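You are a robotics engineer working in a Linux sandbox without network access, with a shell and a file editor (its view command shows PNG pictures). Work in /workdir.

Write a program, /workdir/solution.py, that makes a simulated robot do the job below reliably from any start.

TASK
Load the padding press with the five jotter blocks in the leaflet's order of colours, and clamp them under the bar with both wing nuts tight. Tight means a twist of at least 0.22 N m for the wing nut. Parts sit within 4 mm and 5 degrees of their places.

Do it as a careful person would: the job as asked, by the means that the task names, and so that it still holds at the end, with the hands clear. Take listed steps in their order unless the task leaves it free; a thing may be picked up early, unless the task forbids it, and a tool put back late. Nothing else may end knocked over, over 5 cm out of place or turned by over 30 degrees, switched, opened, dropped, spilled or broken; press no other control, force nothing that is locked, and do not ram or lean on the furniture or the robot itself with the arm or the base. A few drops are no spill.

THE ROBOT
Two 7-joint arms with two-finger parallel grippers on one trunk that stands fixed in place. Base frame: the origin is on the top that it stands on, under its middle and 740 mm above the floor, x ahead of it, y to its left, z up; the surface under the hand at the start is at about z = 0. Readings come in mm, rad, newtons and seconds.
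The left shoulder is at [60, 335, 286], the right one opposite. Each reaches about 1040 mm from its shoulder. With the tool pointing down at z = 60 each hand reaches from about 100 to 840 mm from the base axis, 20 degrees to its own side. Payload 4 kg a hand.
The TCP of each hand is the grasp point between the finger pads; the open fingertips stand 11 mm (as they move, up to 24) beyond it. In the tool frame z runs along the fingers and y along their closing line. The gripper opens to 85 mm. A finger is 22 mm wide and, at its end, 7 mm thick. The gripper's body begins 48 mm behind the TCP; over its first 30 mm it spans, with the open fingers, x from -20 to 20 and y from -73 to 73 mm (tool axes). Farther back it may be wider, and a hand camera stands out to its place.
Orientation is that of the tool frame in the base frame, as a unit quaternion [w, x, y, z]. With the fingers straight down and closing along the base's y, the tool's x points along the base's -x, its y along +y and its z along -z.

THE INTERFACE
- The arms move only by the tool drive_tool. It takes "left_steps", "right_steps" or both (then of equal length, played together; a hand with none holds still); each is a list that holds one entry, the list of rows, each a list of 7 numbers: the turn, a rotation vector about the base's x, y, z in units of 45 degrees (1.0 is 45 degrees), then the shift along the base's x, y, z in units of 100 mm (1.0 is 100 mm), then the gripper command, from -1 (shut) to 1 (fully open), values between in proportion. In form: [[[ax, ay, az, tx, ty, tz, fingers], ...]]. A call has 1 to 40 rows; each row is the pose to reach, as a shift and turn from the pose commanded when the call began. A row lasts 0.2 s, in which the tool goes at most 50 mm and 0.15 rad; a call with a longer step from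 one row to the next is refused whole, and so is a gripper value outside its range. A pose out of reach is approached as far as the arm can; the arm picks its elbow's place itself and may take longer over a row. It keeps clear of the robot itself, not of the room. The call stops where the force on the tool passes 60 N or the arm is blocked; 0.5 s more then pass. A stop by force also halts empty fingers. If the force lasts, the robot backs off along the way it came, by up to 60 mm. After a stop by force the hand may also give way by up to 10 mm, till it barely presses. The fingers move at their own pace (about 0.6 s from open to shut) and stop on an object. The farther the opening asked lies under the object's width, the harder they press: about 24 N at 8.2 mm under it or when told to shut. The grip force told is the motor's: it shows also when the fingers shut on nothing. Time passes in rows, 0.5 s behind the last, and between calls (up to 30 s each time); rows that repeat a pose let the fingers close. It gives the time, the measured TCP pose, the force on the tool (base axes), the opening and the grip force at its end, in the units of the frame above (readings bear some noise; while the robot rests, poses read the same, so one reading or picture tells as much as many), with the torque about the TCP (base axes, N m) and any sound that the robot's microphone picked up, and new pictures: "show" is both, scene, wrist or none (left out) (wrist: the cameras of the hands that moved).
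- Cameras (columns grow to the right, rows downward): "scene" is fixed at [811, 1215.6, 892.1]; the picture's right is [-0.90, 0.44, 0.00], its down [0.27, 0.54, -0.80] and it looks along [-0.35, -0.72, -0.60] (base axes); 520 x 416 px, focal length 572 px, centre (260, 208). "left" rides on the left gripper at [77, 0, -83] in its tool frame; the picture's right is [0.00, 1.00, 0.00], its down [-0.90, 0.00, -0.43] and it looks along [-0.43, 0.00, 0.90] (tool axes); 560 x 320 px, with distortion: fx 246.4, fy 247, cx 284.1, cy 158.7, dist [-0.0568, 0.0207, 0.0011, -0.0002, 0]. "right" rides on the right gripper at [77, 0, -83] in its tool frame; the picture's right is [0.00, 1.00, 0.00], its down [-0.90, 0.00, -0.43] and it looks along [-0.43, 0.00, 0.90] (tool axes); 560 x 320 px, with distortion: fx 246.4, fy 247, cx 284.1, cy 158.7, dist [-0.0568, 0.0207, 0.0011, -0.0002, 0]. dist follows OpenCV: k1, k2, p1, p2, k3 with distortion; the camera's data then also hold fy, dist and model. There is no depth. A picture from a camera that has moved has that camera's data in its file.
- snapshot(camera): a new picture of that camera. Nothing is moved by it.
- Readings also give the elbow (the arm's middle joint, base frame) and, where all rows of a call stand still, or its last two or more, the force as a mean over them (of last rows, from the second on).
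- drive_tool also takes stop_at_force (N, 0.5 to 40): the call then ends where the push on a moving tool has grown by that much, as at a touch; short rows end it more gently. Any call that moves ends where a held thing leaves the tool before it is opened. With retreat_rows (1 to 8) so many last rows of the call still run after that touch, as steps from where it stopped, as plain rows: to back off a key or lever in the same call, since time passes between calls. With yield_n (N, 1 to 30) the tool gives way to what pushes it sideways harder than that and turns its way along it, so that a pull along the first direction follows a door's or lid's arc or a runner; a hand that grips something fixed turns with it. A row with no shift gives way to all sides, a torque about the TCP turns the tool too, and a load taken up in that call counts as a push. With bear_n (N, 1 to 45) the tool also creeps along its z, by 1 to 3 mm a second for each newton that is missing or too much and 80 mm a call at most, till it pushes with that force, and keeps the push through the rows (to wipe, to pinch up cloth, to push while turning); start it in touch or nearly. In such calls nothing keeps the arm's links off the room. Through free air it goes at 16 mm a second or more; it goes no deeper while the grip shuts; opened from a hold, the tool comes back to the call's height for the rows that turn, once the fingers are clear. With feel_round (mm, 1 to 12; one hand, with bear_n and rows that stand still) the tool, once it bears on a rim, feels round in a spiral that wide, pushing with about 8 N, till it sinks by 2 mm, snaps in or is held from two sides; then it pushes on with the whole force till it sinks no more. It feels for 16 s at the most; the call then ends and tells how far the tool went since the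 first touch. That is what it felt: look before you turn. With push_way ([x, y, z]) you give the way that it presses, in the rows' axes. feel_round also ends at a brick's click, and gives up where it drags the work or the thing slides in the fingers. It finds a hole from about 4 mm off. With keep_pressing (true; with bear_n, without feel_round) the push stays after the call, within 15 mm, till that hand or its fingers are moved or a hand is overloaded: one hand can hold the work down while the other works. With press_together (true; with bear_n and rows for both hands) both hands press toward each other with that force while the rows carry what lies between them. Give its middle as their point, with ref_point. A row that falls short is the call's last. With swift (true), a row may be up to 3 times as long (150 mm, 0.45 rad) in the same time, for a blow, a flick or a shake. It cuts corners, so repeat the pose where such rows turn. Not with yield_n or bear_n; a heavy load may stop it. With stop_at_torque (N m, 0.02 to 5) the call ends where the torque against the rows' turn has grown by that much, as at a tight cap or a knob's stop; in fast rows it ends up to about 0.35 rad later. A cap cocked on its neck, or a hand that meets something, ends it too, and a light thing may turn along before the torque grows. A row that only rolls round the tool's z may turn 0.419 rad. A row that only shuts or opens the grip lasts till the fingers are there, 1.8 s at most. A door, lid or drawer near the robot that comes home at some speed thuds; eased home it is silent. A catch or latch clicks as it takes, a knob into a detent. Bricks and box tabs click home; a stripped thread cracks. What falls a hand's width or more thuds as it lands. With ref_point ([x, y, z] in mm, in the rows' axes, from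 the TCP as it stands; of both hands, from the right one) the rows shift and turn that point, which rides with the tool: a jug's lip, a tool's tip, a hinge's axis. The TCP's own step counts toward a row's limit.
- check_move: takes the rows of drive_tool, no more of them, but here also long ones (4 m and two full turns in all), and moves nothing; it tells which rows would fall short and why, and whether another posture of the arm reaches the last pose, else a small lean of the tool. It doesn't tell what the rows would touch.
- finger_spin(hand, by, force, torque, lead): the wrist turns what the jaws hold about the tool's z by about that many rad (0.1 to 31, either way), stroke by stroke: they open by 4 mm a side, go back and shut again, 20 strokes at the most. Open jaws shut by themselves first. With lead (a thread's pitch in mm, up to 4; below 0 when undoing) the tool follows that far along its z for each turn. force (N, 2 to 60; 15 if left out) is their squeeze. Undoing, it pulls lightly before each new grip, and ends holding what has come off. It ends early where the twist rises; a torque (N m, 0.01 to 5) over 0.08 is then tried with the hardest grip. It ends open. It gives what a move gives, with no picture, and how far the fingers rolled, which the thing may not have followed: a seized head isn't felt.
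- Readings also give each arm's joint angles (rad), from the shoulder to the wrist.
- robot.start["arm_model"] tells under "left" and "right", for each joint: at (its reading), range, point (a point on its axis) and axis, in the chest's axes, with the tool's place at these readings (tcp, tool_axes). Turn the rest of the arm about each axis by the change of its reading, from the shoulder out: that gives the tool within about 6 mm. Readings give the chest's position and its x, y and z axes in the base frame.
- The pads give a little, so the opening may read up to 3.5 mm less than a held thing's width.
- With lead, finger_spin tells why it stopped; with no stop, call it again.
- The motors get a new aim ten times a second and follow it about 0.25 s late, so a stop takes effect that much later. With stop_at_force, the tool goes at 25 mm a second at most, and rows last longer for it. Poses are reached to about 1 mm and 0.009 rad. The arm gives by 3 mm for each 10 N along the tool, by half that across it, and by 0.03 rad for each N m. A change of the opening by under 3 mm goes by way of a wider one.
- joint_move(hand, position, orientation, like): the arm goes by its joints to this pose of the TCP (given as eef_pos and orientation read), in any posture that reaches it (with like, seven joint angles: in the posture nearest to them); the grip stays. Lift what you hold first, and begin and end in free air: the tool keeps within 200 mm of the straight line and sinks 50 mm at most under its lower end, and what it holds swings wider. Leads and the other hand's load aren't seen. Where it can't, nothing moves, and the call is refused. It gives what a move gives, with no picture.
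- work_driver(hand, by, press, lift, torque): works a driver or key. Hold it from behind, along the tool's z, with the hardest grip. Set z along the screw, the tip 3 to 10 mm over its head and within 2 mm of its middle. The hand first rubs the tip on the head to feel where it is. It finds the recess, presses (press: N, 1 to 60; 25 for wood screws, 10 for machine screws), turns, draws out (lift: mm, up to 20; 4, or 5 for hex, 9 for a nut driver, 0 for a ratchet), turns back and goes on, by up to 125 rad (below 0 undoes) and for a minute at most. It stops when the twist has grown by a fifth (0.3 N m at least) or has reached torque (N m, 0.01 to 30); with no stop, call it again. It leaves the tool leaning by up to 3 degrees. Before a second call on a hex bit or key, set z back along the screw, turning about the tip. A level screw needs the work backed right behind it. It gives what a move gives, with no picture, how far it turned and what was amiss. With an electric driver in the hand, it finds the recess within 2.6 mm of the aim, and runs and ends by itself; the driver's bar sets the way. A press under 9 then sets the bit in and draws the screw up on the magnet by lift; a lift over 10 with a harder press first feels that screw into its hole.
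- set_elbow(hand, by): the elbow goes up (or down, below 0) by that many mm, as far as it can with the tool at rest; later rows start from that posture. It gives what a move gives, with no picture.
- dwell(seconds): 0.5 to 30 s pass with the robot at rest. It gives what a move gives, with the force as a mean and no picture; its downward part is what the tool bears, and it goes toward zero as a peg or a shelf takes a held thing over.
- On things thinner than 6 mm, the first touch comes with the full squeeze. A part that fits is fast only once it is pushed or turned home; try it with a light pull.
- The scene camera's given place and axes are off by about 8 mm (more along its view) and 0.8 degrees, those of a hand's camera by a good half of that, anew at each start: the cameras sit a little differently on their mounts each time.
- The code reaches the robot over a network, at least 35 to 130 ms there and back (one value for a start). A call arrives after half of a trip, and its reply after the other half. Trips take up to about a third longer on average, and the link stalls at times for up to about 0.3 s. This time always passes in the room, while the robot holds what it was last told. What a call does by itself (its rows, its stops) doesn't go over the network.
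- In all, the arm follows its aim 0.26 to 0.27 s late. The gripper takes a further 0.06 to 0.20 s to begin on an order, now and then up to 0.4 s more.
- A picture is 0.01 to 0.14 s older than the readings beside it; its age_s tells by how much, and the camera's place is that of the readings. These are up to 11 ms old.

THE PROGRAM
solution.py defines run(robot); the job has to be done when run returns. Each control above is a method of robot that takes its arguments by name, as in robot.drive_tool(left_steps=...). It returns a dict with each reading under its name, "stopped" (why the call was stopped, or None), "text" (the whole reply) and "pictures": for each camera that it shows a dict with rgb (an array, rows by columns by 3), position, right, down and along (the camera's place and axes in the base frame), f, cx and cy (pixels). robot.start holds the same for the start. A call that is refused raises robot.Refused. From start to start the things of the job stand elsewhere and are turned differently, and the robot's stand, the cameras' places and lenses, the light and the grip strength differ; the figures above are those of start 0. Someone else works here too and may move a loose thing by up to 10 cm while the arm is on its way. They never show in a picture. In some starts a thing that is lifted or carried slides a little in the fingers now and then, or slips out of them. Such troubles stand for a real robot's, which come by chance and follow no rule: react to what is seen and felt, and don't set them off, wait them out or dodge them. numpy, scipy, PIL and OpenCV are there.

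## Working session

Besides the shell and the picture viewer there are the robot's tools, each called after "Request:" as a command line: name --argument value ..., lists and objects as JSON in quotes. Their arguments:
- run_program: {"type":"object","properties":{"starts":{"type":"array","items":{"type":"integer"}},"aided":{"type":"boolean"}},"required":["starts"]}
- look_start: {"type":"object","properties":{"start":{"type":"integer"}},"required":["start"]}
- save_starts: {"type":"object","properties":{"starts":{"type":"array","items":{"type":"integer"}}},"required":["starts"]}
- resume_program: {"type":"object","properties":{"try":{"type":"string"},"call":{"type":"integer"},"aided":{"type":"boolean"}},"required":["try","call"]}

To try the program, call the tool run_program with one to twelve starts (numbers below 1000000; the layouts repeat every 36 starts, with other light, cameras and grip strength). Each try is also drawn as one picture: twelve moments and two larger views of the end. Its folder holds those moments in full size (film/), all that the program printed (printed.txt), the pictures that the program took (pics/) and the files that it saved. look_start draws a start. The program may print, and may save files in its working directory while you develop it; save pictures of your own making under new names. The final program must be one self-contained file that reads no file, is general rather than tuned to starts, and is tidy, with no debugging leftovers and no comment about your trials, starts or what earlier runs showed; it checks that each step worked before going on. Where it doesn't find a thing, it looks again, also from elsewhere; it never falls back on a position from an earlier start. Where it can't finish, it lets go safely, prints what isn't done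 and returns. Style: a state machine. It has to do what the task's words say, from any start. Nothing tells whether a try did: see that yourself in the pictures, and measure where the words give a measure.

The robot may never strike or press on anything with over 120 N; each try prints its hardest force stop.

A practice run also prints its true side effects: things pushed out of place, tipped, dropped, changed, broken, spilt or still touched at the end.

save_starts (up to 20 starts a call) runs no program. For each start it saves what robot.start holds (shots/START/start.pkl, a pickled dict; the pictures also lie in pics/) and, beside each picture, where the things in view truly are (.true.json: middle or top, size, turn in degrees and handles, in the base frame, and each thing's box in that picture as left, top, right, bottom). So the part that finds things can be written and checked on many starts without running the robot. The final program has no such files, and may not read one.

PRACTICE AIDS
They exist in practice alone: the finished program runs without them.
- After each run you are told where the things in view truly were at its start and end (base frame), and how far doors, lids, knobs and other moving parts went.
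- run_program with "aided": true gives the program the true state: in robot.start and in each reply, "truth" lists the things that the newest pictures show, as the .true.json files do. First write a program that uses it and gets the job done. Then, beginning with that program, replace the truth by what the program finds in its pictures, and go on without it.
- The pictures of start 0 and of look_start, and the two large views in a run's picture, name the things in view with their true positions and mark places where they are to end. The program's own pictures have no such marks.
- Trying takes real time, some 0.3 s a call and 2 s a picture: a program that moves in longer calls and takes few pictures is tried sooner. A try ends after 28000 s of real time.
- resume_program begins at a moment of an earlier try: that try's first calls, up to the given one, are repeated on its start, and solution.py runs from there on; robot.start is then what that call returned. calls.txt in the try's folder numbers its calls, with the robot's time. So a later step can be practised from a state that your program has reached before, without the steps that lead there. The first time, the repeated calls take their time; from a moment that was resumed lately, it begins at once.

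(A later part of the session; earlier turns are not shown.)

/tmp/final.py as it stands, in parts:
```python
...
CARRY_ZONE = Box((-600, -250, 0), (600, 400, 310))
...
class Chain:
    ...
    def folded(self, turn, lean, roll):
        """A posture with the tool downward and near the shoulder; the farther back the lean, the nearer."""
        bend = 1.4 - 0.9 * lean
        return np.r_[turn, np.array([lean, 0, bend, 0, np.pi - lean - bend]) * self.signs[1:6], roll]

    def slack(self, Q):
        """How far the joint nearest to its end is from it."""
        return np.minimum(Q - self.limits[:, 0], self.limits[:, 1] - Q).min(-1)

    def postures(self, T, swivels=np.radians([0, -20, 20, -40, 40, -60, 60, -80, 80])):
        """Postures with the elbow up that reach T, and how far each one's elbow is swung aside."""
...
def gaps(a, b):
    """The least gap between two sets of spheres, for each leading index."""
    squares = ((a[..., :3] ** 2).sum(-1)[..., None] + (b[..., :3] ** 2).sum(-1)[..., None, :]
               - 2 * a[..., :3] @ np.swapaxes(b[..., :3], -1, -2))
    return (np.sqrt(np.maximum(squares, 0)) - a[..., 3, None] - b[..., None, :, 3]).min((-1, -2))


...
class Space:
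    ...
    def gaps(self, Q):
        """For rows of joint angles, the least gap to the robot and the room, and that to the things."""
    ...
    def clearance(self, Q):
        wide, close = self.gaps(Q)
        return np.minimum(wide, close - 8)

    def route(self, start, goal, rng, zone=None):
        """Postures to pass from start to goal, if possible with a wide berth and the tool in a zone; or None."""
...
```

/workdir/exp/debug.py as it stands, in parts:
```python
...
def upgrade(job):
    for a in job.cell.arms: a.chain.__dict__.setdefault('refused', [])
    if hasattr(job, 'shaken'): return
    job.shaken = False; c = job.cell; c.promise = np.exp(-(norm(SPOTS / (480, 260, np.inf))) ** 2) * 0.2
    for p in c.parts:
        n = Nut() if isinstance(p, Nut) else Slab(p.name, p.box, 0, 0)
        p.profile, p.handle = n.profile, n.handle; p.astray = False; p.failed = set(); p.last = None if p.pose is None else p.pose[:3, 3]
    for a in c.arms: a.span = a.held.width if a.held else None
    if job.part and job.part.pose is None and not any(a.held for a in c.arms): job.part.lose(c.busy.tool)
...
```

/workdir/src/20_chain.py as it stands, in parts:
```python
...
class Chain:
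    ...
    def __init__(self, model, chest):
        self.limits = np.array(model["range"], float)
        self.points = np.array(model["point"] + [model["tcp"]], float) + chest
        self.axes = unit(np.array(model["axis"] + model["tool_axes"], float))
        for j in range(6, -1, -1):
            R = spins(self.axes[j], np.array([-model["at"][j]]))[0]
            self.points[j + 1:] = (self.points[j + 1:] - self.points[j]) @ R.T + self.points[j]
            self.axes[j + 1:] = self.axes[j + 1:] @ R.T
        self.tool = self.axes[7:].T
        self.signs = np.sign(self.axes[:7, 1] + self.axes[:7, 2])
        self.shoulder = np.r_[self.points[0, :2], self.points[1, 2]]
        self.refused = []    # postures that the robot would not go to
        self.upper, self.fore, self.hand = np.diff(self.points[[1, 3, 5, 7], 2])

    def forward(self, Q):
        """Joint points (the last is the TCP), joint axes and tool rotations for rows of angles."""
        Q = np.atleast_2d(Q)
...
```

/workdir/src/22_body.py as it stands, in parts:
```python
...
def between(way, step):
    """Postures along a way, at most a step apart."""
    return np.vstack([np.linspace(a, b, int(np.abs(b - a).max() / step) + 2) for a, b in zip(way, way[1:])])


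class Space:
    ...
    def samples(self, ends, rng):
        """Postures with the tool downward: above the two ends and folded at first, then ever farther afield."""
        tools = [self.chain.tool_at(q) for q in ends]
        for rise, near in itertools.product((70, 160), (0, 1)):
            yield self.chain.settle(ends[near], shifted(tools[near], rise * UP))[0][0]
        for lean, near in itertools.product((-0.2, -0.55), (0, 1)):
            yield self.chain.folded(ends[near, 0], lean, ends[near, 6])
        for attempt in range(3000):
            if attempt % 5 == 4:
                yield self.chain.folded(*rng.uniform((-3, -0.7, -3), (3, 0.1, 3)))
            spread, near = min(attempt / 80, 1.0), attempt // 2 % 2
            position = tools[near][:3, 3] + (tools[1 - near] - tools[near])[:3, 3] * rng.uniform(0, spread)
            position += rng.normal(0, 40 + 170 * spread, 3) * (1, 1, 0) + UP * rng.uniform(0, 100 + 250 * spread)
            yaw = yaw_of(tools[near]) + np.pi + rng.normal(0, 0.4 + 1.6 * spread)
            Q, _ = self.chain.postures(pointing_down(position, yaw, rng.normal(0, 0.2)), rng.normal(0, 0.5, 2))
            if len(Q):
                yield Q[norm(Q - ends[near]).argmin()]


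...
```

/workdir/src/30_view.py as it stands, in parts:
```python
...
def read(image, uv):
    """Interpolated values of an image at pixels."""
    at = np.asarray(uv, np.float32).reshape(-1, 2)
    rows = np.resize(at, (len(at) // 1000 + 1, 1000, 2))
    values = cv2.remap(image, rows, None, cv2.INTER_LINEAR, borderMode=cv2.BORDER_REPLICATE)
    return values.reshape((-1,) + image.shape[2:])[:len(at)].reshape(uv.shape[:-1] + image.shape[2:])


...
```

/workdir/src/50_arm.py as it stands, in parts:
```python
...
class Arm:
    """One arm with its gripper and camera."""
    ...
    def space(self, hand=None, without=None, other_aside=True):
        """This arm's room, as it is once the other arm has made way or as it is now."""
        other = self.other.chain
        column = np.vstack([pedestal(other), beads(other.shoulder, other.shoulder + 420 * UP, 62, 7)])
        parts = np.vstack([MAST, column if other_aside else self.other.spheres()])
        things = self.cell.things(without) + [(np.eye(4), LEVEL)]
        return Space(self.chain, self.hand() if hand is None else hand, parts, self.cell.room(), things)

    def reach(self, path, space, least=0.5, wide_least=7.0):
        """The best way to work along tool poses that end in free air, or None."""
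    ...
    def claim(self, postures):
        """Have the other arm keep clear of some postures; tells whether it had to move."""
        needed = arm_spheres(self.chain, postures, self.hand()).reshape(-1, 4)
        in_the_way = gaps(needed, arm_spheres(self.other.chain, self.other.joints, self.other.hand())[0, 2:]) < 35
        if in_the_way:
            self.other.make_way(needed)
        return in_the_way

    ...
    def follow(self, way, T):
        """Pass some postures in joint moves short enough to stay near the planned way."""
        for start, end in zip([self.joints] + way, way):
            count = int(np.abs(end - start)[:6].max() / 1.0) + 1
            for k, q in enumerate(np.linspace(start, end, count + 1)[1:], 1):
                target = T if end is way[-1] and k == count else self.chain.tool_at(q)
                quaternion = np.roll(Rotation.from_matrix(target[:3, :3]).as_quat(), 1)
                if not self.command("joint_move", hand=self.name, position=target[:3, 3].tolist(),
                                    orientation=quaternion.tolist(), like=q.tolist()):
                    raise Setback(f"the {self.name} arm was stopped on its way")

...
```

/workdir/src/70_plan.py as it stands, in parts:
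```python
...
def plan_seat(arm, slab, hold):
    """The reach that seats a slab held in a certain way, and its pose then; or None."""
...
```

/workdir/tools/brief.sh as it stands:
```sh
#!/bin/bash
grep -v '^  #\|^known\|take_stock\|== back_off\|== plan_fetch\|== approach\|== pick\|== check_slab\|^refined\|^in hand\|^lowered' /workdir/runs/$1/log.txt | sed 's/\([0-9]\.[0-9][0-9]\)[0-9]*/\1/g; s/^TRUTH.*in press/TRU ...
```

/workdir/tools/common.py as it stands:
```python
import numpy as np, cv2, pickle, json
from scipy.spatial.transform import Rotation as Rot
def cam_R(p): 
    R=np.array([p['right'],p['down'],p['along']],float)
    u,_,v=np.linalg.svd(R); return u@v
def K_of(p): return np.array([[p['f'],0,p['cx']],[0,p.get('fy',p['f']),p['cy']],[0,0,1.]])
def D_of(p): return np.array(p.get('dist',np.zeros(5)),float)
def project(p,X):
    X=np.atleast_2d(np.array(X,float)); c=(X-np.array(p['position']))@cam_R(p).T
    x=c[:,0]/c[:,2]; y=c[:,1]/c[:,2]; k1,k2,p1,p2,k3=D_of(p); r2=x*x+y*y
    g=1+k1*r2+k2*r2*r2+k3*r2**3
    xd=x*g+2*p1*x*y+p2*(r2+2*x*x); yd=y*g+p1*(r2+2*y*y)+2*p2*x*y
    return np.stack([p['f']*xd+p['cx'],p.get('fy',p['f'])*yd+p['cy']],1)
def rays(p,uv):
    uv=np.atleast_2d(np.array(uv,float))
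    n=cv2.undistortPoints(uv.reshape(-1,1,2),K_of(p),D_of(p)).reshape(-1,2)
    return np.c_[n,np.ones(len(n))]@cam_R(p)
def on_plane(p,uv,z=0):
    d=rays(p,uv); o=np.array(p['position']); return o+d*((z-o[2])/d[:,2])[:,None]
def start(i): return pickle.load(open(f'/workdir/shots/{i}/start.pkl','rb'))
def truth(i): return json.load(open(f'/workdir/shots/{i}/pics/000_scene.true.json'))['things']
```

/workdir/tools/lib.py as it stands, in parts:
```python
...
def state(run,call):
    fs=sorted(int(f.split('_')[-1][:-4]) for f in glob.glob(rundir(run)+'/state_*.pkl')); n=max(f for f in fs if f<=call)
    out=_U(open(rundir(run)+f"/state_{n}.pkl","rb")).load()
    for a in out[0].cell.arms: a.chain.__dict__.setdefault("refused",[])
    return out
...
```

```bash
cd /workdir; cp -r src src_032; tools/brief.sh 032_start61 150 | awk '/RESULT bar/{f=1} f' | head -90
```

```text
RESULT bar [1.1 0.2 97.6 | 0.4 -0.1 179.6] 1.3 0.86 1.00
plan wing nut right 0 0 0 0 0 1 1.8 32
SETBACK the right arm finds no way
plan wing nut left 0.15 0 0.0 0.0 0.0 1 4.1 32
hover [-0.8 -0.6 0.0 | 0.0 0.0 0.8]
== put_down  call 197  t 426 wing nut
put down at [199.4 -84.5 0.0 | 0.0 0.0 180.0]
SETBACK the wing nut slipped out of the fingers
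== search  call 200  t 436 wing nut
located [130.2 78.6 8.3 | 71.8 74.2 91.8] 0.65 False [0.32 0.46 0.65]
located [129.8 78.0 7.2 | 75.4 73.4 93.8] 0.52 True [0.35 0.37 0.52]
found [129.9 77.9 9.0 | 60.7 81.2 81.2] True
plan wing nut right 0 0 4.18 0 1.57 0 9.5 50
SETBACK the right arm finds no way
plan wing nut left 0 0 4.18 0 1.57 0 9.8 50
SETBACK the fingers do not get down beside the wing nut
== search  call 221  t 547 wing nut
located [129.6 78.0 9.3 | 75.2 74.7 89.8] 0.67 False [0.36 0.39 0.67]
located [129.2 77.5 8.3 | 76.2 77.1 89.2] 0.56 True [0.3  0.34 0.56]
found [129.1 77.8 9.0 | 61.6 80.1 80.1] True
plan wing nut left 0 0 3.66 0 1.57 0 10.1 46
== put_down  call 233  t 590 wing nut
put down at [209.2 -74.7 7.8 | 56.9 -23.6 -40.7]
SETBACK the wing nut slipped out of the fingers
== search  call 236  t 603 wing nut
located [118.7 125.9 0.1 | -7.7 3.9 88.1] 0.45 False [0.25 0.28 0.45]
located [122.2 118.5 8.6 | 61.2 -105.8 -114.1] 0.45 True [0.28 0.42 0.45]
found [122.4 118.7 9.0 | 38.3 -103.7 -103.7] True
plan wing nut right -0.15 0 1.57 -0.7 1.57 0 3.8 55
SETBACK the right arm finds no way
plan wing nut left 0.15 0 1.57 -0.7 1.57 0 5.6 55
SETBACK the fingers did not close on the wing nut
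== search  call 252  t 691 wing nut
located [135.2 91.1 -0.4 | 2.6 6.1 32.7] 0.60 False [0.37 0.38 0.6 ]
located [135.8 92.1 13.1 | 120.8 34.5 18.8] 0.52 True [0.38 0.52 0.52]
found [135.6 92.6 13.0 | 117.3 33.8 19.1] True
plan wing nut left 0 0 1.57 -0.7 2.11 0 9.7 48
== put_down  call 265  t 734 wing nut
put down at [400.8 287.2 7.0 | 51.6 0.0 0.0]
SETBACK the wing nut slipped out of the fingers
== search  call 271  t 756 wing nut
located [386.6 161.4 8.0 | 58.7 68.5 50.7] 0.34 False [0.22 0.25 0.34]
located [404.6 122.2 16.4 | 0.0 -5.4 143.4] 0.23 True [0.25 0.26 0.27]
located [140.2 -73.2 -0.3 | 3.3 2.7 20.6] 0.33 False [0.28 0.31 0.33]
located [596.8 95.1 12.9 | 98.4 80.7 56.6] 0.13 True [0.08 0.11 0.13]
located [-1.3 351.0 -0.2 | 18.7 -1.7 11.1] 0.28 False [0.23 0.28 0.28]
located [191.5 -112.0 -0.6 | 1.1 2.3 143.8] 0.34 False [0.18 0.22 0.34]
located [503.2 -12.3 0.1 | -10.2 9.1 108.0] 0.35 False [0.22 0.25 0.35]
located [218.6 155.6 9.3 | 67.1 -86.8 -95.2] 0.31 False [0.19 0.25 0.31]
located [683.3 -339.5 9.8 | 85.1 -24.6 4.4] 0.35 False [0.33 0.34 0.35]
located [19.4 300.1 -0.1 | 0.5 -9.7 130.0] 0.30 False [0.17 0.27 0.3 ]
located [-26.5 -109.9 1.3 | -14.0 0.3 101.2] 0.40 False [0.23 0.29 0.4 ]
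located [-13.6 -65.7 2.1 | 20.6 12.7 152.7] 0.29 False [0.12 0.21 0.29]
SETBACK the wing nut is not to be found
plan wing nut left -0.6 0 0.0 0.0 0.0 0 4.0 32
hover [1.4 -0.4 0.0 | 0.0 0.0 2.0]
== put_down  call 331  t 966 wing nut
put down at [-199.9 97.1 0.0 | 0.0 0.0 45.0]
plan wing nut left 0 0 0 0 0 0 0.6 32
hover [-1.4 0.3 0.0 | 0.0 0.0 -6.0]
== start_nut  call 347  t 1000 wing nut
engage 125.0 122.7 120.9 120.9 [-0.1 -2.7  0.5]
== turn_nut  call 359  t 1049 wing nut
on stud [-0.3 0.6 0.0 | 0.0 0.0 -21.7] 0.44 0.53
on stud [-0.4 0.4 0.0 | 0.0 0.0 -1.7] 0.57 0.52
STROKE -80.0 h 120.19 done 3.15 twist 0.00 []
STROKE -80.0 h 119.57 done 3.15 twist 0.00 []
STROKE -80.0 h 118.94 done 3.14 twist 0.00 []
STROKE -80.0 h 118.32 done 3.14 twist 0.00 []
STROKE -80.0 h 117.69 done 3.15 twist 0.00 []
STROKE -80.0 h 117.07 done 3.14 twist 0.00 []
STROKE -80.0 h 116.44 done 3.14 twist 0.00 []
on stud [0.5 0.7 0.0 | 0.0 0.0 22.5] 0.76 0.57
== search  call 409  t 1144 wing nut
located [573.1 469.2 9.6 | -11.4 -113.9 -114.1] 0.22 False [0.19 0.2  0.22]
located [403.5 124.9 16.7 | 8.6 -7.2 129.8] 0.31 False [0.19 0.22 0.31]
located [617.4 83.9 -0.6 | 2.5 -1.4 160.8] 0.15 True [0.14 0.14 0.15]
located [138.0 -32.9 0.1 | 3.6 5.1 79.8] 0.35 False [0.29 0.32 0.35]
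located [200.1 125.7 15.6 | 9.5 -8.4 118.5] 0.35 False [0.13 0.16 0.35]
located [948.7 61.4 8.0 | 82.4 26.9 9.3] 0.31 False [0.29 0.3  0.31]
located [-128.3 20.4 -0.0 | -10.4 -1.0 75.3] 0.33 False [0.26 0.3  0.33]
located [142.2 -201.7 8.4 | 69.2 64.9 51.0] 0.27 False [0.22 0.27 0.27]
located [206.7 -73.4 8.0 | 81.3 45.6 65.9] 0.29 False [0.23 0.26 0.29]
located [20.6 299.4 1.0 | -3.2 -9.3 128.3] 0.29 False [0.21 0.27 0.29]
located [954.4 285.2 1.2 | 4.0 20.4 47.6] 0.39 False [0.27 0.34 0.39]
SETBACK no viewpoint can be reached
== search  call 451  t 1287 wing nut
located [386.7 160.9 8.2 | 58.6 68.5 50.1] 0.35 False [0.28 0.28 0.35]
located [708.1 109.5 10.9 | 75.6 97.7 112.6] 0.29 False [0.2  0.23 0.29]
located [362.0 -52.4 13.8 | 122.4 30.0 9.9] 0.32 False [0.23 0.25 0.32]
```

View /workdir/runs/032_start61/film.png

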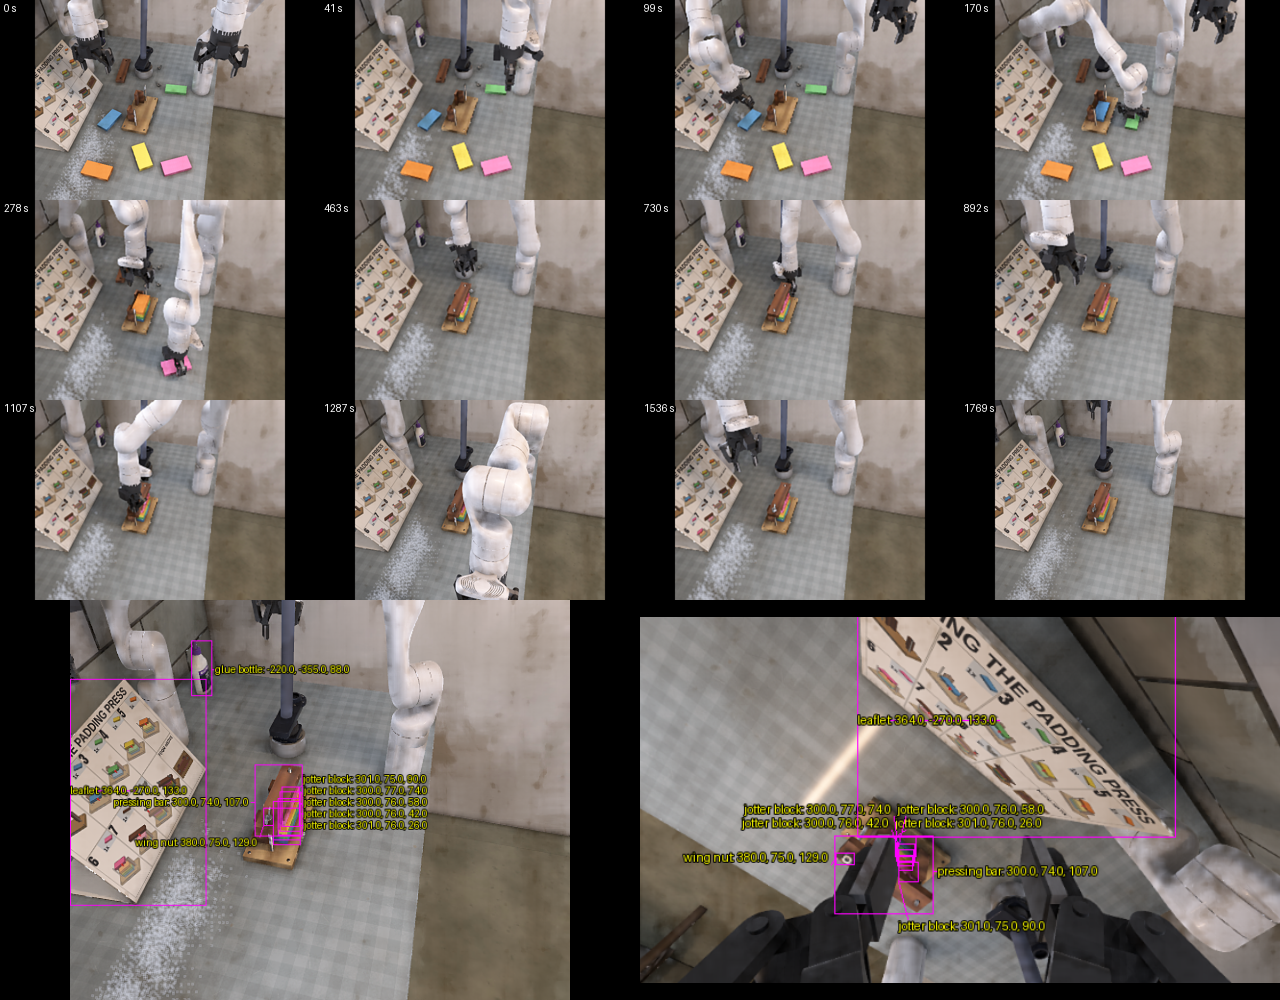

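```bash
cd /workdir && awk '/RESULT bar/{f=1} f' runs/032_start61/log.txt | grep -v '^known\|picture\|take_stock\|back_off\|^located\|plan_fetch' | cut -c1-190 | sed 's/  */ /g; s/ M \[[^]]*\]//' | head -95
```

```text
RESULT bar [1.1 0.2 97.6 | 0.4 -0.1 179.6] 1.3 0.86 1.00
plan wing nut right 0 0 0 0 0 1 1.8 32
== approach call 186 t 374 wing nut
 #187 383.2 drive r [-245.7 -155.1 445.6] F [ 0.2 0.3 -0.1] w 32.2 
SETBACK the right arm finds no way
plan wing nut left 0.15 0 0.0 0.0 0.0 1 4.1 32
== approach call 187 t 383 wing nut
 #188 409.8 drive l [300.7 75.3 194.2] F [-0.1 1.5 -0.7] w 32.5 
 #189 411.3 joint l [299.9 75.5 264. ] F [-0.2 -1.1 -0.8] w 32.5 off 0.01 
 #190 417.8 joint l [ 77.2 96.9 136.6] F [-0.3 -1. -0.3] w 32.5 off 0.02 
hover [-0.8 -0.6 0.0 | 0.0 0.0 0.8]
== pick call 191 t 418 wing nut
 #192 419.6 drive l [ 83.7 105.2 62.2] F [ 0.5 -0.9 0.7] w 32.5 
refined [-0.6 -0.0 0.0 | 0.0 0.0 -0.5] 0.76 0.61
 #194 420.5 drive l [ 82.5 104.5 49.1] F [ 0.3 0.4 -1. ] w 32.5 
 #195 422.5 drive l [ 83.3 104.4 26.9] F [-0.5 -0.4 -0.4] w 32.5 
 #196 423.5 drive l [ 83.3 104.4 26.8] F [ 0.1 -0.2 -0.2] w 17.9 
 #197 425.7 drive l [ 77.7 95.1 136.5] F [-0.7 0.5 -0.2] w 17.9 
== put_down call 197 t 426 wing nut
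put down at [199.4 -84.5 0.0 | 0.0 0.0 180.0]
 #198 429.7 joint l [148.1 151. 229.7] F [0.1 0. 0.2] w 17.9 off 0.04 
 #199 434.6 joint l [159.9 80.8 222.7] F [ 0. -0.5 0.4] w 0.0 off 3.06 stopped (left hand): the held thing left the tool heard: thud
SETBACK the wing nut slipped out of the fingers
 #200 435.8 drive l [159.8 80.9 222.4] F [-0.8 0. -0.7] w 52.7 
== search call 200 t 436 wing nut
 #202 441.7 joint l [213. 26.7 173.3] F [-0.3 -1. 0.1] w 52.7 off 0.01 
 #204 452.4 joint l [132.5 68.2 208. ] F [ 0.2 -0.3 -0.1] w 52.7 off 0.08 
 #205 453.9 joint l [132.2 68.5 137.8] F [ 0.4 -0.3 -0.1] w 52.7 off 0.04 
found [129.9 77.9 9.0 | 60.7 81.2 81.2] True
plan wing nut right 0 0 4.1887902047863905 0 1.5707963267948966 0 9.5 50
== approach call 206 t 454 wing nut
 #207 462.5 drive r [-245.7 -155.1 445.5] F [-0.3 0.6 -0.8] w 50.6 
 #208 486.6 joint l [ 95.2 107.8 448.8] F [ 0.4 -0.7 -0.2] w 52.7 off 0.09 
 #209 489.1 joint l [-24.2 201.7 432.9] F [ 0. -0.7 0.2] w 52.7 off 0.07 
 #210 491.8 joint l [-23.7 308.9 405.5] F [-0.2 -1.4 0. ] w 52.7 off 0.09 
 #211 494.2 joint l [-280.9 240. 445.8] F [-0.3 0.1 0.6] w 52.7 off 0.08 
SETBACK the right arm finds no way
plan wing nut left 0 0 4.1887902047863905 0 1.5707963267948966 0 9.8 50
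== approach call 211 t 494 wing nut
 #212 525.5 drive l [-280.8 240.1 445.7] F [0.8 0.3 0.1] w 49.5 
 #213 529.1 joint l [ 23.4 296.3 384.4] F [-0.5 -0.2 -0.2] w 50.0 off 0.08 
 #214 533.1 joint l [ 16.3 150.3 299.1] F [ 0.2 -0.4 0.4] w 50.0 off 0.05 
 #215 537.2 joint l [145.4 82.3 180.1] F [-0.4 -0.9 0.2] w 50.0 off 0.17 
== pick call 215 t 537 wing nut
 #216 538.8 drive l [144.8 82.4 61.1] F [ 0.4 -0.4 0.5] w 50.0 
 #217 539.5 drive l [144.8 82.5 55.6] F [0.5 0.7 0.5] w 50.0 
 #218 542.0 drive l [146. 82.6 30.3] F [ 1.3 -0.5 2.8] w 50.0 stopped in row 9 (left hand): the force on the tool changed by as much as was asked 
 #219 543.4 drive l [145.4 81.6 29.8] F [-0.8 0.1 2. ] w 50.0 stopped in row 4 (left hand): the force on the tool changed by as much as was asked 
 #220 544.6 drive l [145.9 82. 29.4] F [0.3 0.9 1.7] w 50.0 stopped in row 2 (left hand): the force on the tool changed by as much as was asked 
SETBACK the fingers do not get down beside the wing nut
 #221 547.2 drive l [144.5 83.2 139.9] F [-0.6 0.2 0.1] w 50.0 
== search call 221 t 547 wing nut
 #223 551.5 joint l [148.1 28.8 172.9] F [-0.3 -0.4 -0.5] w 50.0 off 0.09 
 #225 562.1 joint l [132.3 67.7 138.5] F [0.1 0.3 0.5] w 50.0 off 0.04 
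found [129.1 77.8 9.0 | 61.6 80.1 80.1] True
plan wing nut left 0 0 3.665191429188092 0 1.5707963267948966 0 10.1 46
== approach call 226 t 562 wing nut
 #227 575.1 drive l [132.3 67.7 138.5] F [-0.5 0.4 -0.1] w 46.0 
 #228 582.2 joint l [144.7 82.3 179.5] F [ 0. 0.7 -0.2] w 46.3 off 0.12 
== pick call 228 t 582 wing nut
 #229 583.8 drive l [144.4 81.3 60.8] F [-0.5 0.2 0.4] w 45.7 
 #230 584.6 drive l [145. 81.2 56. ] F [-1.2 -0.5 -0.5] w 46.1 
 #231 587.0 drive l [144.3 82.6 26.8] F [-0.4 0.4 -0.6] w 45.7 
 #232 588.2 drive l [144.3 82.7 26.7] F [-0.9 -0.4 -0.1] w 16.6 
 #233 590.4 drive l [144.1 82.3 180.2] F [ 0.6 -0.5 0.1] w 16.4 
== put_down call 233 t 590 wing nut
put down at [209.2 -74.7 7.8 | 56.9 -23.6 -40.7]
 #234 599.1 joint l [168.3 10.9 148.7] F [-1.1 -0.1 -0.2] w 0.0 off 0.63 stopped (left hand): the held thing left the tool 
SETBACK the wing nut slipped out of the fingers
 #235 600.4 drive l [168. 11.3 148.8] F [0.4 0.6 0.2] w 51.8 
 #236 603.0 drive l [195.8 -3.2 253.7] F [0.4 0.8 1.1] w 51.8 
== search call 236 t 603 wing nut
 #238 614.8 joint l [212.9 27.3 173.5] F [-1. -0.1 0. ] w 51.8 off 0.03 
 #240 625.8 joint l [117.9 111.3 140.6] F [-0.3 0.3 -0.5] w 51.8 off 0.08 
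found [122.4 118.7 9.0 | 38.3 -103.7 -103.7] True
plan wing nut right -0.15 0 1.5707963267948966 -0.7 1.5707963267948966 0 3.8 55
== approach call 241 t 626 wing nut
 #242 639.0 drive r [-245.7 -155.1 445.5] F [0. 0.1 0.2] w 55.0 
SETBACK the right arm finds no way
 #243 661.8 drive l [116.7 97. 249.7] F [ 0.6 -0.4 -0.1] w 51.8 
plan wing nut left 0.15 0 1.5707963267948966 -0.7 1.5707963267948966 0 5.6 55
== approach call 243 t 662 wing nut
 #244 672.4 drive l [116.8 97.1 249.2] F [-0.6 -1.1 -0.3] w 54.9 
 #245 676.5 joint l [122.8 120.6 200. ] F [0.2 0.1 0.4] w 54.9 off 0.02 
 #246 680.5 joint l [112.5 130.1 180.1] F [ 0. 0.1 -0.2] w 54.9 off 0.01 
== pick call 246 t 680 wing nut
 #247 682.3 drive l [112.9 131.1 58.7] F [-0.4 0.4 -0.4] w 54.9 
 #248 683.1 drive l [112.1 129.5 54.5] F [ 0.2 -0.7 -0.3] w 54.9 
 #249 685.5 drive l [112.8 130.2 25.3] F [ 0. -0.4 -1.1] w 54.9 
 #250 686.9 drive l [112.6 129.2 26.3] F [-0.5 -0.8 4.9] w 16.5 
 #251 688.5 drive l [112.6 129.2 26.4] F [-0.2 -0.3 -0.9] w 55.5 
SETBACK the fingers did not close on the wing nut
 #252 691.2 drive l [119.1 122.7 133.9] F [-0.3 -0.2 -0.3] w 55.5 
== search call 252 t 691 wing nut
 #254 697.0 joint l [120.8 136.4 173.3] F [0.5 0.5 0. ] w 55.5 off 0.03 
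```

```bash
cd /workdir && awk '/== search  call 252/{f=1} f' runs/032_start61/log.txt | grep -v '^known\|picture\|take_stock\|back_off\|^located\|plan_fetch' | cut -c1-190 | sed 's/  */ /g; s/ M \[[^]]*\]//' | head -24; sed -n '197,200p;234p;265,271p' runs/032_start61/calls.txt | cut -c1-330; cat tools/lib.py | head -50
```

```text
== search call 252 t 691 wing nut
 #254 697.0 joint l [120.8 136.4 173.3] F [0.5 0.5 0. ] w 55.5 off 0.03 
 #256 704.5 joint l [118.1 116.3 146. ] F [0.3 0.7 0.5] w 55.5 off 0.05 
 #257 708.7 joint l [128. 77.7 139.9] F [-0.2 -1. -0.4] w 55.5 off 0.04 
found [135.6 92.6 13.0 | 117.3 33.8 19.1] True
plan wing nut left 0 0 1.5707963267948966 -0.7 2.111848394913139 0 9.7 48
== approach call 258 t 709 wing nut
 #259 722.0 drive l [127.9 77.7 139.9] F [-1. -0.8 -0.4] w 47.6 
 #260 725.0 joint l [142.9 81.1 180.5] F [-0.5 -0.6 0. ] w 47.6 off 0.05 
== pick call 260 t 725 wing nut
 #261 726.8 drive l [142.5 80.6 56.3] F [-0.5 0.5 -0.3] w 47.6 
 #262 727.6 drive l [143.7 81.5 53. ] F [0. 0.3 0.2] w 47.6 
 #263 730.0 drive l [142.7 80.3 23.6] F [ 0.7 -1.2 -0.1] w 47.6 
 #264 731.5 drive l [142.8 80.2 23.6] F [-0.4 0.3 -0.3] w 40.9 
 #265 733.9 drive l [141.5 82.1 181.4] F [-0.3 0.3 -0.6] w 40.9 
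== put_down call 265 t 734 wing nut
put down at [400.8 287.2 7.0 | 51.6 0.0 0.0]
 #266 740.7 joint l [141.5 82.7 341.7] F [ 0. -0.9 -1.5] w 40.9 off 0.02 
 #267 744.2 joint l [263.9 113.8 244.6] F [-0.9 -0.1 0.2] w 40.9 off 0.02 
 #268 747.8 joint l [359.1 216.8 155.3] F [0.1 0.5 0.1] w 40.9 off 0.01 
 #269 751.9 joint l [400.9 362.3 85.1] F [ 0.5 -0.6 -0.3] w 0.2 off 0.03 stopped (left hand): the held thing left the tool heard: thud
SETBACK the wing nut slipped out of the fingers
 #270 753.1 drive l [400.9 362.3 85. ] F [-0.1 -0.2 0.5] w 52.0 
 #271 755.7 drive l [401.7 433.1 147. ] F [-0.4 -0.9 0. ] w 52.0 
197 425.7 s drive_tool
198 429.7 s joint_move
199 434.6 s joint_move
200 435.8 s drive_tool
234 599.1 s joint_move
265 733.9 s drive_tool
266 740.7 s joint_move
267 744.2 s joint_move
268 747.8 s joint_move
269 751.9 s joint_move
270 753.1 s drive_tool
271 755.7 s drive_tool
import sys,glob,pickle,json,time; sys.path.insert(0,'/workdir/tools')
from common import start,truth
exec(''.join(open(f).read() for f in sorted(glob.glob('/workdir/src/*.py'))))
np.set_printoptions(suppress=True,precision=2,linewidth=170)
def save(name,im): cv2.imwrite('/workdir/view/'+name+'.png',np.clip(im,0,255).astype(np.uint8)[...,::-1])
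def tile(ims,cols):
    H=max(i.shape[0] for i in ims);W=max(i.shape[1] for i in ims)
    ims=[cv2.copyMakeBorder(np.clip(i,0,255).astype(np.uint8),0,H-i.shape[0],0,W-i.shape[1],cv2.BORDER_CONSTANT) for i in ims]
    while len(ims)%cols: ims.append(np.zeros_like(ims[0]))
    return np.vstack([np.hstack(ims[r:r+cols]) for r in range(0,len(ims),cols)])
def rundir(run): return glob.glob(f'/workdir/runs/{run}')[0]
_S={}
def shots(run):
    if run not in _S: _S[run]=pickle.load(open(rundir(run)+'/shots.pkl','rb'))
    return _S[run]
def shot(run,k):
    s=shots(run)[k]; p=dict(s['picture']); p['rgb']=cv2.imdecode(p['rgb'],cv2.IMREAD_UNCHANGED)
    v=View(p,s['pose'],s['error']); v.hide(s['spheres']); v.pic=p; v.tools=s['tools']; v.holds=s['holds']; v.call=s['call']; return v
class _U(pickle.Unpickler):
    def persistent_load(s,k): return None if k=='robot' else globals()[k]
def state(run,call):
    fs=sorted(int(f.split('_')[-1][:-4]) for f in glob.glob(rundir(run)+'/state_*.pkl')); n=max(f for f in fs if f<=call)
    out=_U(open(rundir(run)+f"/state_{n}.pkl","rb")).load()
    for a in out[0].cell.arms: a.chain.__dict__.setdefault("refused",[])
    return out
def note(*a): print(*a)
def rel(A,B):
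    D=inverse(A)@B; return '[%.1f %.1f %.1f | %.1f %.1f %.1f]'%(*D[:3,3],*np.degrees(turn_between(np.eye(4),D)))
def overlay(v,things,z=3,crop=True):
    im=cv2.resize(np.clip(v.rgb,0,255).astype(np.uint8),None,fx=z,fy=z,interpolation=cv2.INTER_CUBIC); al=[]
    for T,b in things:
        P=edge_marks(v,T,b,2,things)[0]; uv=(v.project(apply(T,P))+.5)*z-.5; al+=list(uv)
        for u in uv: cv2.circle(im,tuple((u*16).round().astype(int)),14,(255,0,0),-1,cv2.LINE_AA,4)
    if not crop or not al: return im
    uv=np.array(al); lo=np.maximum(uv.min(0)-25,0).astype(int); hi=(uv.max(0)+25).astype(int)
    return im[lo[1]:hi[1],lo[0]:hi[0]]
def things(i):
    out={}
    for cam in ('scene','left','right'):
        for t in json.load(open(f'/workdir/shots/{i%36}/pics/000_{cam}.true.json'))['things']: out[tuple(t['centre'])]=t
    return list(out.values())
def all_things(run):
    return things(int(run.split('start')[1]))
PR=json.load(open('/workdir/tools/press_rough.json'))
def press_of(i): x,y,w=PR[str(i%36)]; return flat(x,y,0,np.radians(w))
def start_views(i):
    s=start(i); vs=[View(p,told_pose(p),.025 if c=='scene' else .02) for c,p in s['pictures'].items()]
    chains={h:Chain(s['arm_model'][h],np.array(s['chest position'])) for h in HANDS}
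    sp=np.vstack([MAST]+[np.vstack([pedestal(chains[h]),arm_spheres(chains[h],np.array(s[h+'_joint angles']),hand_spheres(85))[0]]) for h in HANDS])
    for v in vs: v.hide(sp)
```

```bash
cd /workdir && export OMP_NUM_THREADS=1 OPENBLAS_NUM_THREADS=1 && grep -n "joint r\|== " runs/032_start61/log.txt | grep -B3 -A1 "joint r" | tail -22 | cut -c1-110 | sed 's/  */ /g'; cat > /tmp/r1.py <<'EOF'
exec(open('/workdir/tools/lib.py').read())
job, st = state('032_start61', 186); c = job.cell; arm = job.plan.reach.arm
print(st, arm.name, arm.joints, job.plan.reach.postures[-1], arm.chain.limits.T)
sp = arm.space(); goal = job.plan.reach.postures[-1]
print('clear', sp.clearance(np.array([arm.joints, goal])), sp.gaps(np.array([arm.joints, goal])))
for lean in (0.1, -0.2, -0.55, -0.7):
    Q = np.array([arm.chain.folded(t, lean, 0) for t in np.radians(range(-165, 166, 15))]); print(lean, sp.clearance(Q).round().astype(int), arm.chain.slack(Q).max())
for seed in range(4):
    t = time.time(); w = sp.route(arm.joints, goal, np.random.default_rng(seed)); print(seed, None if w is None else len(w), '%.1f' % (time.time() - t))
    if w: print(np.array(w))
EOF
timeout 500 python3 /tmp/r1.py
```

```text
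224:== check_slab call 135 t 266 orange block
--
230:== approach call 136 t 266 pink block
236:== pick call 139 t 272 pink block
244:== seat_slab call 145 t 281 pink block
245: #146 307.8 joint r [269.1 20.2 340.6] F [1.1 0.1 0.4] M [ 0.02 0. -0.02] w 64.3 off 0.08 
246: #147 311.1 joint r [268.4 -38.7 291.8] F [0.3 0.6 0.2] M [ 0. -0.01 0.03] w 64.3 off 0.03 
247: #148 313.5 joint r [ 98.3 -71.8 426.9] F [-0.4 0.2 -0.1] M [-0.01 0. -0.01] w 64.3 off 0.12 
248: #149 315.8 joint r [ -85.6 -113.4 457.2] F [-0.5 0.2 0. ] M [-0.02 -0.03 0. ] w 64.3 off 0.10 
249: #150 317.8 joint r [-215.8 -256.5 451.7] F [-0.2 1.8 -0.5] M [-0.02 0.02 -0.06] w 64.3 off 0.05 
250: #151 319.8 joint r [-245.8 -154.9 445.5] F [ 0. 0.2 -0.5] M [-0.01 0.03 0. ] w 64.3 off 0.06 
265:== check_slab call 162 t 338 pink block
--
885:== back_off call 534 t 1586 wing nut
887:== take_stock call 535 t 1590 wing nut
888:== search call 535 t 1590 wing nut
949: #574 1736.2 joint r [-180.8 -178.7 413.3] F [-0.1 0.1 -0.2] M [ 0. -0.02 -0.01] w 55.0 off 0.02 
950: #575 1739.2 joint r [-103. -216.6 434.4] F [ 0.5 0.3 -0.1] M [0. 0.05 0.01] w 55.0 off 0.05 
951: #576 1742.1 joint r [ 67.2 -78.5 457.3] F [0.3 1. 0.7] M [-0.04 -0.01 0. ] w 55.0 off 0.08 
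952: #577 1745.2 joint r [ 297.1 -172.2 509.2] F [-0.4 0. -0.4] M [-0.04 0. 0. ] w 55.0 off 0.03 
953: #578 1747.8 joint r [ 339.6 -225.1 507.8] F [-0.6 -0.1 -0.2] M [-0.01 -0.01 0. ] w 55.0 off 0.00 
954: #579 1750.2 joint r [ 400.1 -237.2 445.6] F [ 0.4 -0.5 -0.7] M [0.03 0.02 0.02] w 55.0 off 0.07 
approach right [ 2.57  0.1  -0.06  1.31  0.01  1.73 -1.06] [ 1.51  0.5  -0.    1.8   0.    0.84 -0.46] [[-3.05 -2.2  -3.05  0.03 -3.05 -2.04 -3.05]
 [ 3.05  2.2   3.05  2.53  3.05  2.04  3.05]]
clear [56.51 61.05] (array([56.51, 61.05]), array([296.7 ,  72.64]))
0.1 [ -62 -152 -240 -306 -347 -358 -345 -303 -235 -147  -57   32   42   44   46   49   51   53  -30  -39   14   56   53] 0.3104473464102069
-0.2 [ -29  -88 -149 -196 -224 -231 -222 -193 -146  -83  -25   31   10  -10  -26  -38  -45  -47  -42  -33  -18    0   21] 0.28044734641020663
-0.55 [   7  -18  -51  -75  -89  -93  -89  -73  -48  -15   11   31  -26  -78 -123 -157 -177 -183 -174 -150 -114  -68  -14] 0.24544734641020716
-0.7 [  19    8  -14  -30  -39  -40  -38  -28  -11   11   19   19  -39 -104 -159 -201 -227 -234 -223 -195 -150  -93  -27] 0.2304473464102066
0 None 18.2
1 None 15.3
2 None 15.7
3 4 10.5
[[ 0.48 -0.06 -1.65  2.05 -0.13  1.06  1.5 ]
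 [-0.09  0.12 -1.71  2.47  0.29  0.42  2.88]
 [ 0.59  0.24 -0.48  1.91 -0.19  1.27 -0.8 ]
 [ 1.51  0.5  -0.    1.8   0.    0.84 -0.46]]
```

```bash
cd /workdir && f() { sed 's/  */ /g; s/ M \[[^]]*\]//' | cut -c1-170; }; echo 34; grep -v '^known\|picture\|take_stock' runs/032_start34/log.txt | grep -B9 -A9 "SETBACK the fingers" | f; echo; grep -v '^known\|picture\|take_stock' runs/032_start34/log.txt | grep -B5 -A7 "SETBACK a move" | f; echo 60;  grep -v '^known\|picture\|take_stock' runs/032_start60/log.txt | grep -B6 -A6 "SETBACK a move" | f; echo 32; grep "^calib" runs/032_start32/log.txt; echo 57; grep "STROKE\|engage" runs/032_start57/log.txt | cut -c1-75 | grep -v "done 3.1. twist 0.00"
```

```text
34
 #61 137.2 joint l [220. 487.9 448.1] F [ 0. -0.1 1.1] w 64.1 off 0.01 
 #62 140.1 joint r [172.9 24.2 290.7] F [0.6 0.2 0.1] w 69.4 off 0.02 
 #63 142.2 joint r [172.2 24.7 130.9] F [0.6 1.2 0.4] w 69.4 off 0.02 
hover [-0.6 -0.4 0.0 | 0.0 0.0 0.2]
== pick call 64 t 142 green block
 #65 144.6 drive r [172.9 3.8 58. ] F [0.8 0.2 0.4] w 69.4 
refined [0.0 0.1 0.0 | 0.0 0.0 -0.0] 1.00 80
 #67 145.7 drive r [172.9 4.8 46.3] F [-0.3 -0.4 0.2] w 69.4 
 #68 147.8 drive r [176.8 6.3 23.9] F [0. 0.2 0. ] w 69.4 
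SETBACK the fingers do not get down beside the green block
== back_off call 68 t 148 green block
 #69 150.4 drive r [172.3 26.2 131.7] F [-1.1 0. 0. ] w 69.4 
== search call 69 t 150 green block
 #71 156.5 joint r [138.6 72.4 177.6] F [ 0.2 -0.6 -0.1] w 69.4 off 0.01 
located [174.1 12.3 0.5 | 0.1 -1.0 94.7] 1.00 80 [1.14] [2.09 2.09 2.08 2.09]
 #73 162.5 joint r [186.8 -3.6 140.9] F [ 0.2 -0.5 -0.4] w 69.4 off 0.01 
located [173.9 12.2 0.2 | -0.6 -0.1 94.7] 0.97 167 [1.14 1.61] [4.53 4.53 4.53 4.53]
found [173.9 12.3 0.0 | 0.0 0.0 94.7] False
== check_stack call 74 t 162 green block

 #138 288.0 drive l [302.6 456.9 131.9] F [-0.1 -0.6 -1.4] w 55.2 
== seat_slab call 138 t 288 orange block
 #139 291.2 joint r [ 364.7 -153.4 445.6] F [-0.6 -0.6 0.6] w 64.1 off 0.02 
 #140 294.6 joint l [333.5 308.1 223.6] F [-0.3 0.9 -1.6] w 55.2 off 0.12 
 #141 297.5 joint l [259. 175.9 272.9] F [ 0.2 0.5 -0.3] w 55.2 off 0.10 
SETBACK a move was refused: it found no way there; nothing moved
== back_off call 142 t 298 orange block
== put_down call 142 t 298 orange block
in hand [-0.3 0.0 -0.8 | 0.0 0.1 0.0] 1.00
put down at [209.8 -0.1 0.0 | -0.0 -0.0 -135.0]
 #144 304.1 joint l [266.7 118.5 271.2] F [-0.4 0.8 -0.5] w 55.2 off 0.02 
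 #145 307.8 joint l [250.2 52. 214.5] F [-0.9 1.1 -1.2] w 55.2 off 0.00 
 #146 311.4 joint l [209.2 0.5 131. ] F [ 0.1 0.1 -1.2] w 55.2 off 0.04 
60
 #284 569.3 drive r [ 349.5 -242.3 54.5] F [-0.5 -0.2 0.5] w 55.2 
 #285 571.8 drive r [ 350. -242.8 25.1] F [-0.4 0.1 -0.1] w 55.2 
 #286 573.5 drive r [ 350.1 -242.7 25.1] F [-0.3 -0.5 -0.5] w 40.9 
 #287 576.0 drive r [ 350.7 -241.8 180.2] F [0.4 0.6 0.7] w 40.9 
== put_down call 287 t 576 wing nut
put down at [304.4 -103.3 2.7 | 8.4 -20.2 -133.8]
SETBACK a move was refused: it found no way there; nothing moved
== back_off call 288 t 576 wing nut
 #289 581.2 drive r [ 400.5 -253.9 269.5] F [-0.9 0.4 -0.3] w 40.9 
== put_down call 289 t 581 wing nut
put down at [436.2 -144.7 2.7 | 17.2 0.0 0.0]
 #290 587.9 joint r [ 430.5 -179.5 161.8] F [-0.1 -0.8 0.4] w 40.9 off 0.02 
 #291 591.9 joint r [435.8 -62.2 91.8] F [-0.5 -0.8 0.3] w 40.9 off 0.04 
32
calib left [222.6 -51.3 0.0 | 0.0 0.0 136.2] [2.1 -4.1 11.7 | 0.2 -0.1 -0.0] 0.22 283
calib left [224.9 -49.9 0.0 | 0.0 0.0 -89.4] [3.3 -4.4 14.1 | 0.1 0.1 -0.4] 0.88 1083
calib right [225.0 -50.0 0.0 | -0.0 -0.0 -90.1] [-0.4 -0.4 1.3 | 0.1 -0.2 -0.2] 0.82 1103
57
engage 123.1 123.1 121.3 121.3 [-3.9  0.4  0.3]
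engage 123.0 123.0 122.0 122.0 [-1.7  2.  -4.8]
STROKE 80.0 h 114.58 done 2.61 twist 0.20 [2.6  2.61]
STROKE -80.0 h 114.34 done 0.91 twist 0.42 [0.58 0.62] 0.62:-0.16 0.69:0.19
STROKE 80.0 h 114.08 done 2.52 twist 0.20 [] 0.30:-0.06 0.37:0.03 0.44:0.12
STROKE -80.0 h 114.34 done 0.57 twist 0.42 [] 0.30:0.00 0.38:0.03 0.44:0.19
STROKE 80.0 h 113.95 done 1.17 twist 0.42 [] 0.30:0.01 0.37:0.11 0.42:0.17 
STROKE -80.0 h 114.34 done 0.72 twist 0.42 [] 0.30:-0.07 0.37:0.02 0.45:0.1
STROKE 80.0 h 113.96 done 0.81 twist 0.42 [] 0.30:-0.03 0.37:0.08 0.43:0.24
STROKE -80.0 h 114.34 done 0.54 twist 0.42 [] 0.30:-0.08 0.37:0.06 0.43:0.2
```

```bash
cd /workdir && python3 - <<'EOF'
import re, glob
for d in sorted(glob.glob('runs/032_start*')):
    out = []
    lines = open(d + '/log.txt').read().split('\n')
    for i, l in enumerate(lines):
        if l.startswith('STROKE') and 'twist 0.00' not in l:
            tr = re.findall(r'(-?\d\.\d\d):(-?\d\.\d\d)', l)
            res = next(x for x in lines[i:] if x.startswith('on stud')).split('|')[1].split()[2].strip(']')
            done = float(l.split('done ')[1].split()[0])
            held = l.split('held ')[1] if 'held' in l else '-'
            out.append('%s h%s d%.1f n%d r%s H%s' % (l.split()[1][0], l.split()[3][2:5], done, len(tr), res.split('.')[0], held))
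    print(d[-2:], ' | '.join(out))
EOF
grep "STROKE 80.0 h 114.08" runs/032_start57/log.txt | cut -c50-
```

```text
28 - h5.2 d0.7 n0 r-0 H- | 8 h5.3 d3.0 n12 r27 H- | 8 h5.3 d0.5 n6 r26 H0.45 | - h4.9 d1.6 n48 r30 H0.74 | 8 h5.3 d0.5 n6 r28 H0.39
29 8 h5.3 d0.8 n0 r22 H- | - h5.6 d3.1 n3 r22 H- | - h5.5 d0.7 n10 r29 H0.47 | 8 h5.1 d1.6 n46 r31 H0.45 | - h5.5 d0.5 n6 r28 H0.41
30 8 h4.7 d1.2 n0 r23 H- | - h4.9 d0.8 n6 r32 H0.56 | 8 h4.5 d1.7 n53 r32 H0.49 | - h4.9 d0.6 n6 r31 H0.49
31 8 h4.5 d1.0 n0 r23 H- | - h5.2 d0.5 n3 r30 H0.42 | 8 h4.3 d1.5 n42 r30 H0.44 | - h5.2 d0.5 n7 r30 H0.51
32 8 h4.5 d1.4 n0 r23 H- | - h4.9 d0.7 n5 r30 H0.46 | 8 h4.3 d1.3 n41 r31 H0.43 | - h4.9 d0.5 n6 r31 H0.51
33 - h3.8 d2.5 n0 r25 H- | 8 h5.3 d2.2 n4 r30 H0.46 | - h3.7 d0.6 n7 r31 H0.51 | 8 h5.3 d0.5 n6 r16 H0.49 | - h3.7 d0.5 n6 r31 H0.32
34 - h4.4 d1.5 n0 r23 H- | 8 h5.1 d2.7 n6 r30 H0.43 | - h4.2 d1.5 n50 r31 H0.50 | 8 h5.1 d0.5 n7 r30 H0.53 | - h4.2 d0.5 n7 r30 H0.48
56 - h4.8 d1.0 n0 r21 H- | 8 h5.3 d3.0 n6 r22 H- | 8 h5.2 d0.6 n9 r30 H0.56 | - h4.6 d1.5 n41 r30 H0.44 | 8 h5.2 d0.6 n8 r30 H0.43
57 8 h4.5 d2.6 n0 r63 H- | - h4.3 d0.9 n8 r31 H0.47 | 8 h4.0 d2.5 n60 r31 H- | - h4.3 d0.6 n6 r32 H0.42 | 8 h3.9 d1.2 n33 r35 H0.54 | - h4.3 d0.7 n9 r31 H0.41 | 8 h3.9 d0.8 n19 r30 H0.32 | - h4.3 d0.5 n6 r31 H0.39
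60 - h3.5 d1.8 n0 r23 H- | 8 h4.5 d2.3 n4 r31 H0.47 | - h3.2 d1.8 n36 r31 H0.41 | 8 h4.5 d0.6 n7 r31 H0.58
61 
71 8 h4.6 d1.6 n0 r22 H- | - h5.0 d3.0 n3 r30 H0.50 | 8 h4.4 d1.4 n38 r31 H0.52 | - h5.0 d0.5 n6 r30 H0.42 | 8 h4.4 d0.6 n7 r31 H0.55
:-0.06 0.37:0.03 0.44:0.12 0.50:0.13 0.56:0.23 0.60:0.12 0.66:0.15 0.71:0.16 0.76:0.14 0.82:0.23 0.86:0.18 0.91:0.18 0.97:0.15 1.02:0.25 1.06:0.16 1.11:0.18 1.17:0.27 1.20:0.18 1.25:0.27 1.29:0.24 1.33:0.25 1.37:0.20 1.42:0.30 1.46:0.27 1.49:0.21 1.54:0.31 1.58:0.31 1.61:0.37 1.63:0.34 1.66:0.27 1.70:0.26 1.75:0.34 1.78:0.29 1.81:0.36 1.84:0.35 1.87:0.34 1.89:0.32 1.93:0.34 1.96:0.44 1.98:0.30 2.01:0.33 2.04:0.40 2.06:0.33 2.10:0.32 2.13:0.35 2.16:0.40 2.18:0.42 2.20:0.43 2.22:0.42 2.24:0.35 2.27:0.47 2.29:0.30 2.33:0.30 2.36:0.47 2.38:0.36 2.40:0.50 2.43:0.36 2.45:0.40 2.48:0.52 2.50:0.41
```

```bash
cd /workdir && export OMP_NUM_THREADS=1 OPENBLAS_NUM_THREADS=1 && python3 - <<'EOF'
def sub(f, a, b):
    f = 'src/' + f; s = open(f).read(); assert s.count(a) == 1, (f, a, s.count(a)); open(f, 'w').write(s.replace(a, b))
sub('20_chain.py', '''        self.refused = []    # postures that the robot would not go to
        self.upper, self.fore, self.hand = np.diff(self.points[[1, 3, 5, 7], 2])
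''', '''        self.upper, self.fore, self.hand = np.diff(self.points[[1, 3, 5, 7], 2])
        self.refused = []    # postures that the robot would not go to
        self.trail = []      # postures that the arm has come by, the latest first
''')
sub('22_body.py', '''        """Postures with the tool downward: above the two ends and folded at first, then ever farther afield."""
''', '''        """Postures to try: above the two ends, folded, back along the trail, then ever farther afield."""
''')
sub('22_body.py', '''        for attempt in range(3000):
''', '''        for q in self.chain.trail[:10]:
            yield from (q, q)
        for attempt in range(3000):
''')
sub('50_arm.py', '''        for start, end in zip([self.joints] + way, way):
            count''', '''        for start, end in zip([self.joints] + way, way):
            self.chain.trail.insert(0, start)
            count''')
EOF
sed -i 's/a.chain.__dict__.setdefault("refused",\[\])/a.chain.__dict__.setdefault("refused",[]); a.chain.__dict__.setdefault("trail",[])/' tools/lib.py
sed -i "s/for a in job.cell.arms: a.chain.__dict__.setdefault('refused', \[\])/for a in job.cell.arms: a.chain.__dict__.setdefault('trail', [])/" exp/debug.py
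cat > /tmp/r2.py <<'EOF'
exec(open('/workdir/tools/lib.py').read())
job, st = state('032_start61', 145); c = job.cell; arm = job.plan.reach.arm; other = arm.other
ways = []
Arm.follow = lambda self, way, T: ways.append((self.name, [self.joints] + way))
plan = plan_seat(arm, job.part, arm.hold); goal = plan[1].postures[-1]
way = arm.space().route(arm.joints, goal, c.rng, (c.press, CARRY_ZONE))
t = time.time(); arm.claim(np.vstack([between([arm.joints] + way, 0.2), plan[1].postures])); print(time.time() - t)
for n, w in ways: print(n, np.array(w))
trail = ways[0][1][:-1][::-1]
job, st = state('032_start61', 186); c = job.cell; arm = job.plan.reach.arm; arm.chain.trail = trail
sp = arm.space(); goal = job.plan.reach.postures[-1]; print(arm.joints)
for seed in range(4):
    t = time.time(); w = sp.route(arm.joints, goal, np.random.default_rng(seed)); print(seed, None if w is None else len(w), '%.1f' % (time.time() - t))
EOF
timeout 500 python3 /tmp/r2.py
```

```text
15.420161724090576
right [[ 1.02  0.49 -0.01  1.57  0.01  1.09 -1.04]
 [ 2.89 -0.3   1.55  1.9   0.52  1.21 -0.93]
 [ 2.83 -0.29  1.08  1.57  0.19  1.77 -0.93]
 [ 2.87 -0.06 -0.    1.45 -0.    1.75 -1.51]
 [ 2.62  0.1  -0.    1.31 -0.    1.73 -1.04]]
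[ 2.57  0.1  -0.06  1.31  0.01  1.73 -1.06]
0 5 3.9
1 4 3.9
2 4 4.1
3 4 4.8
```

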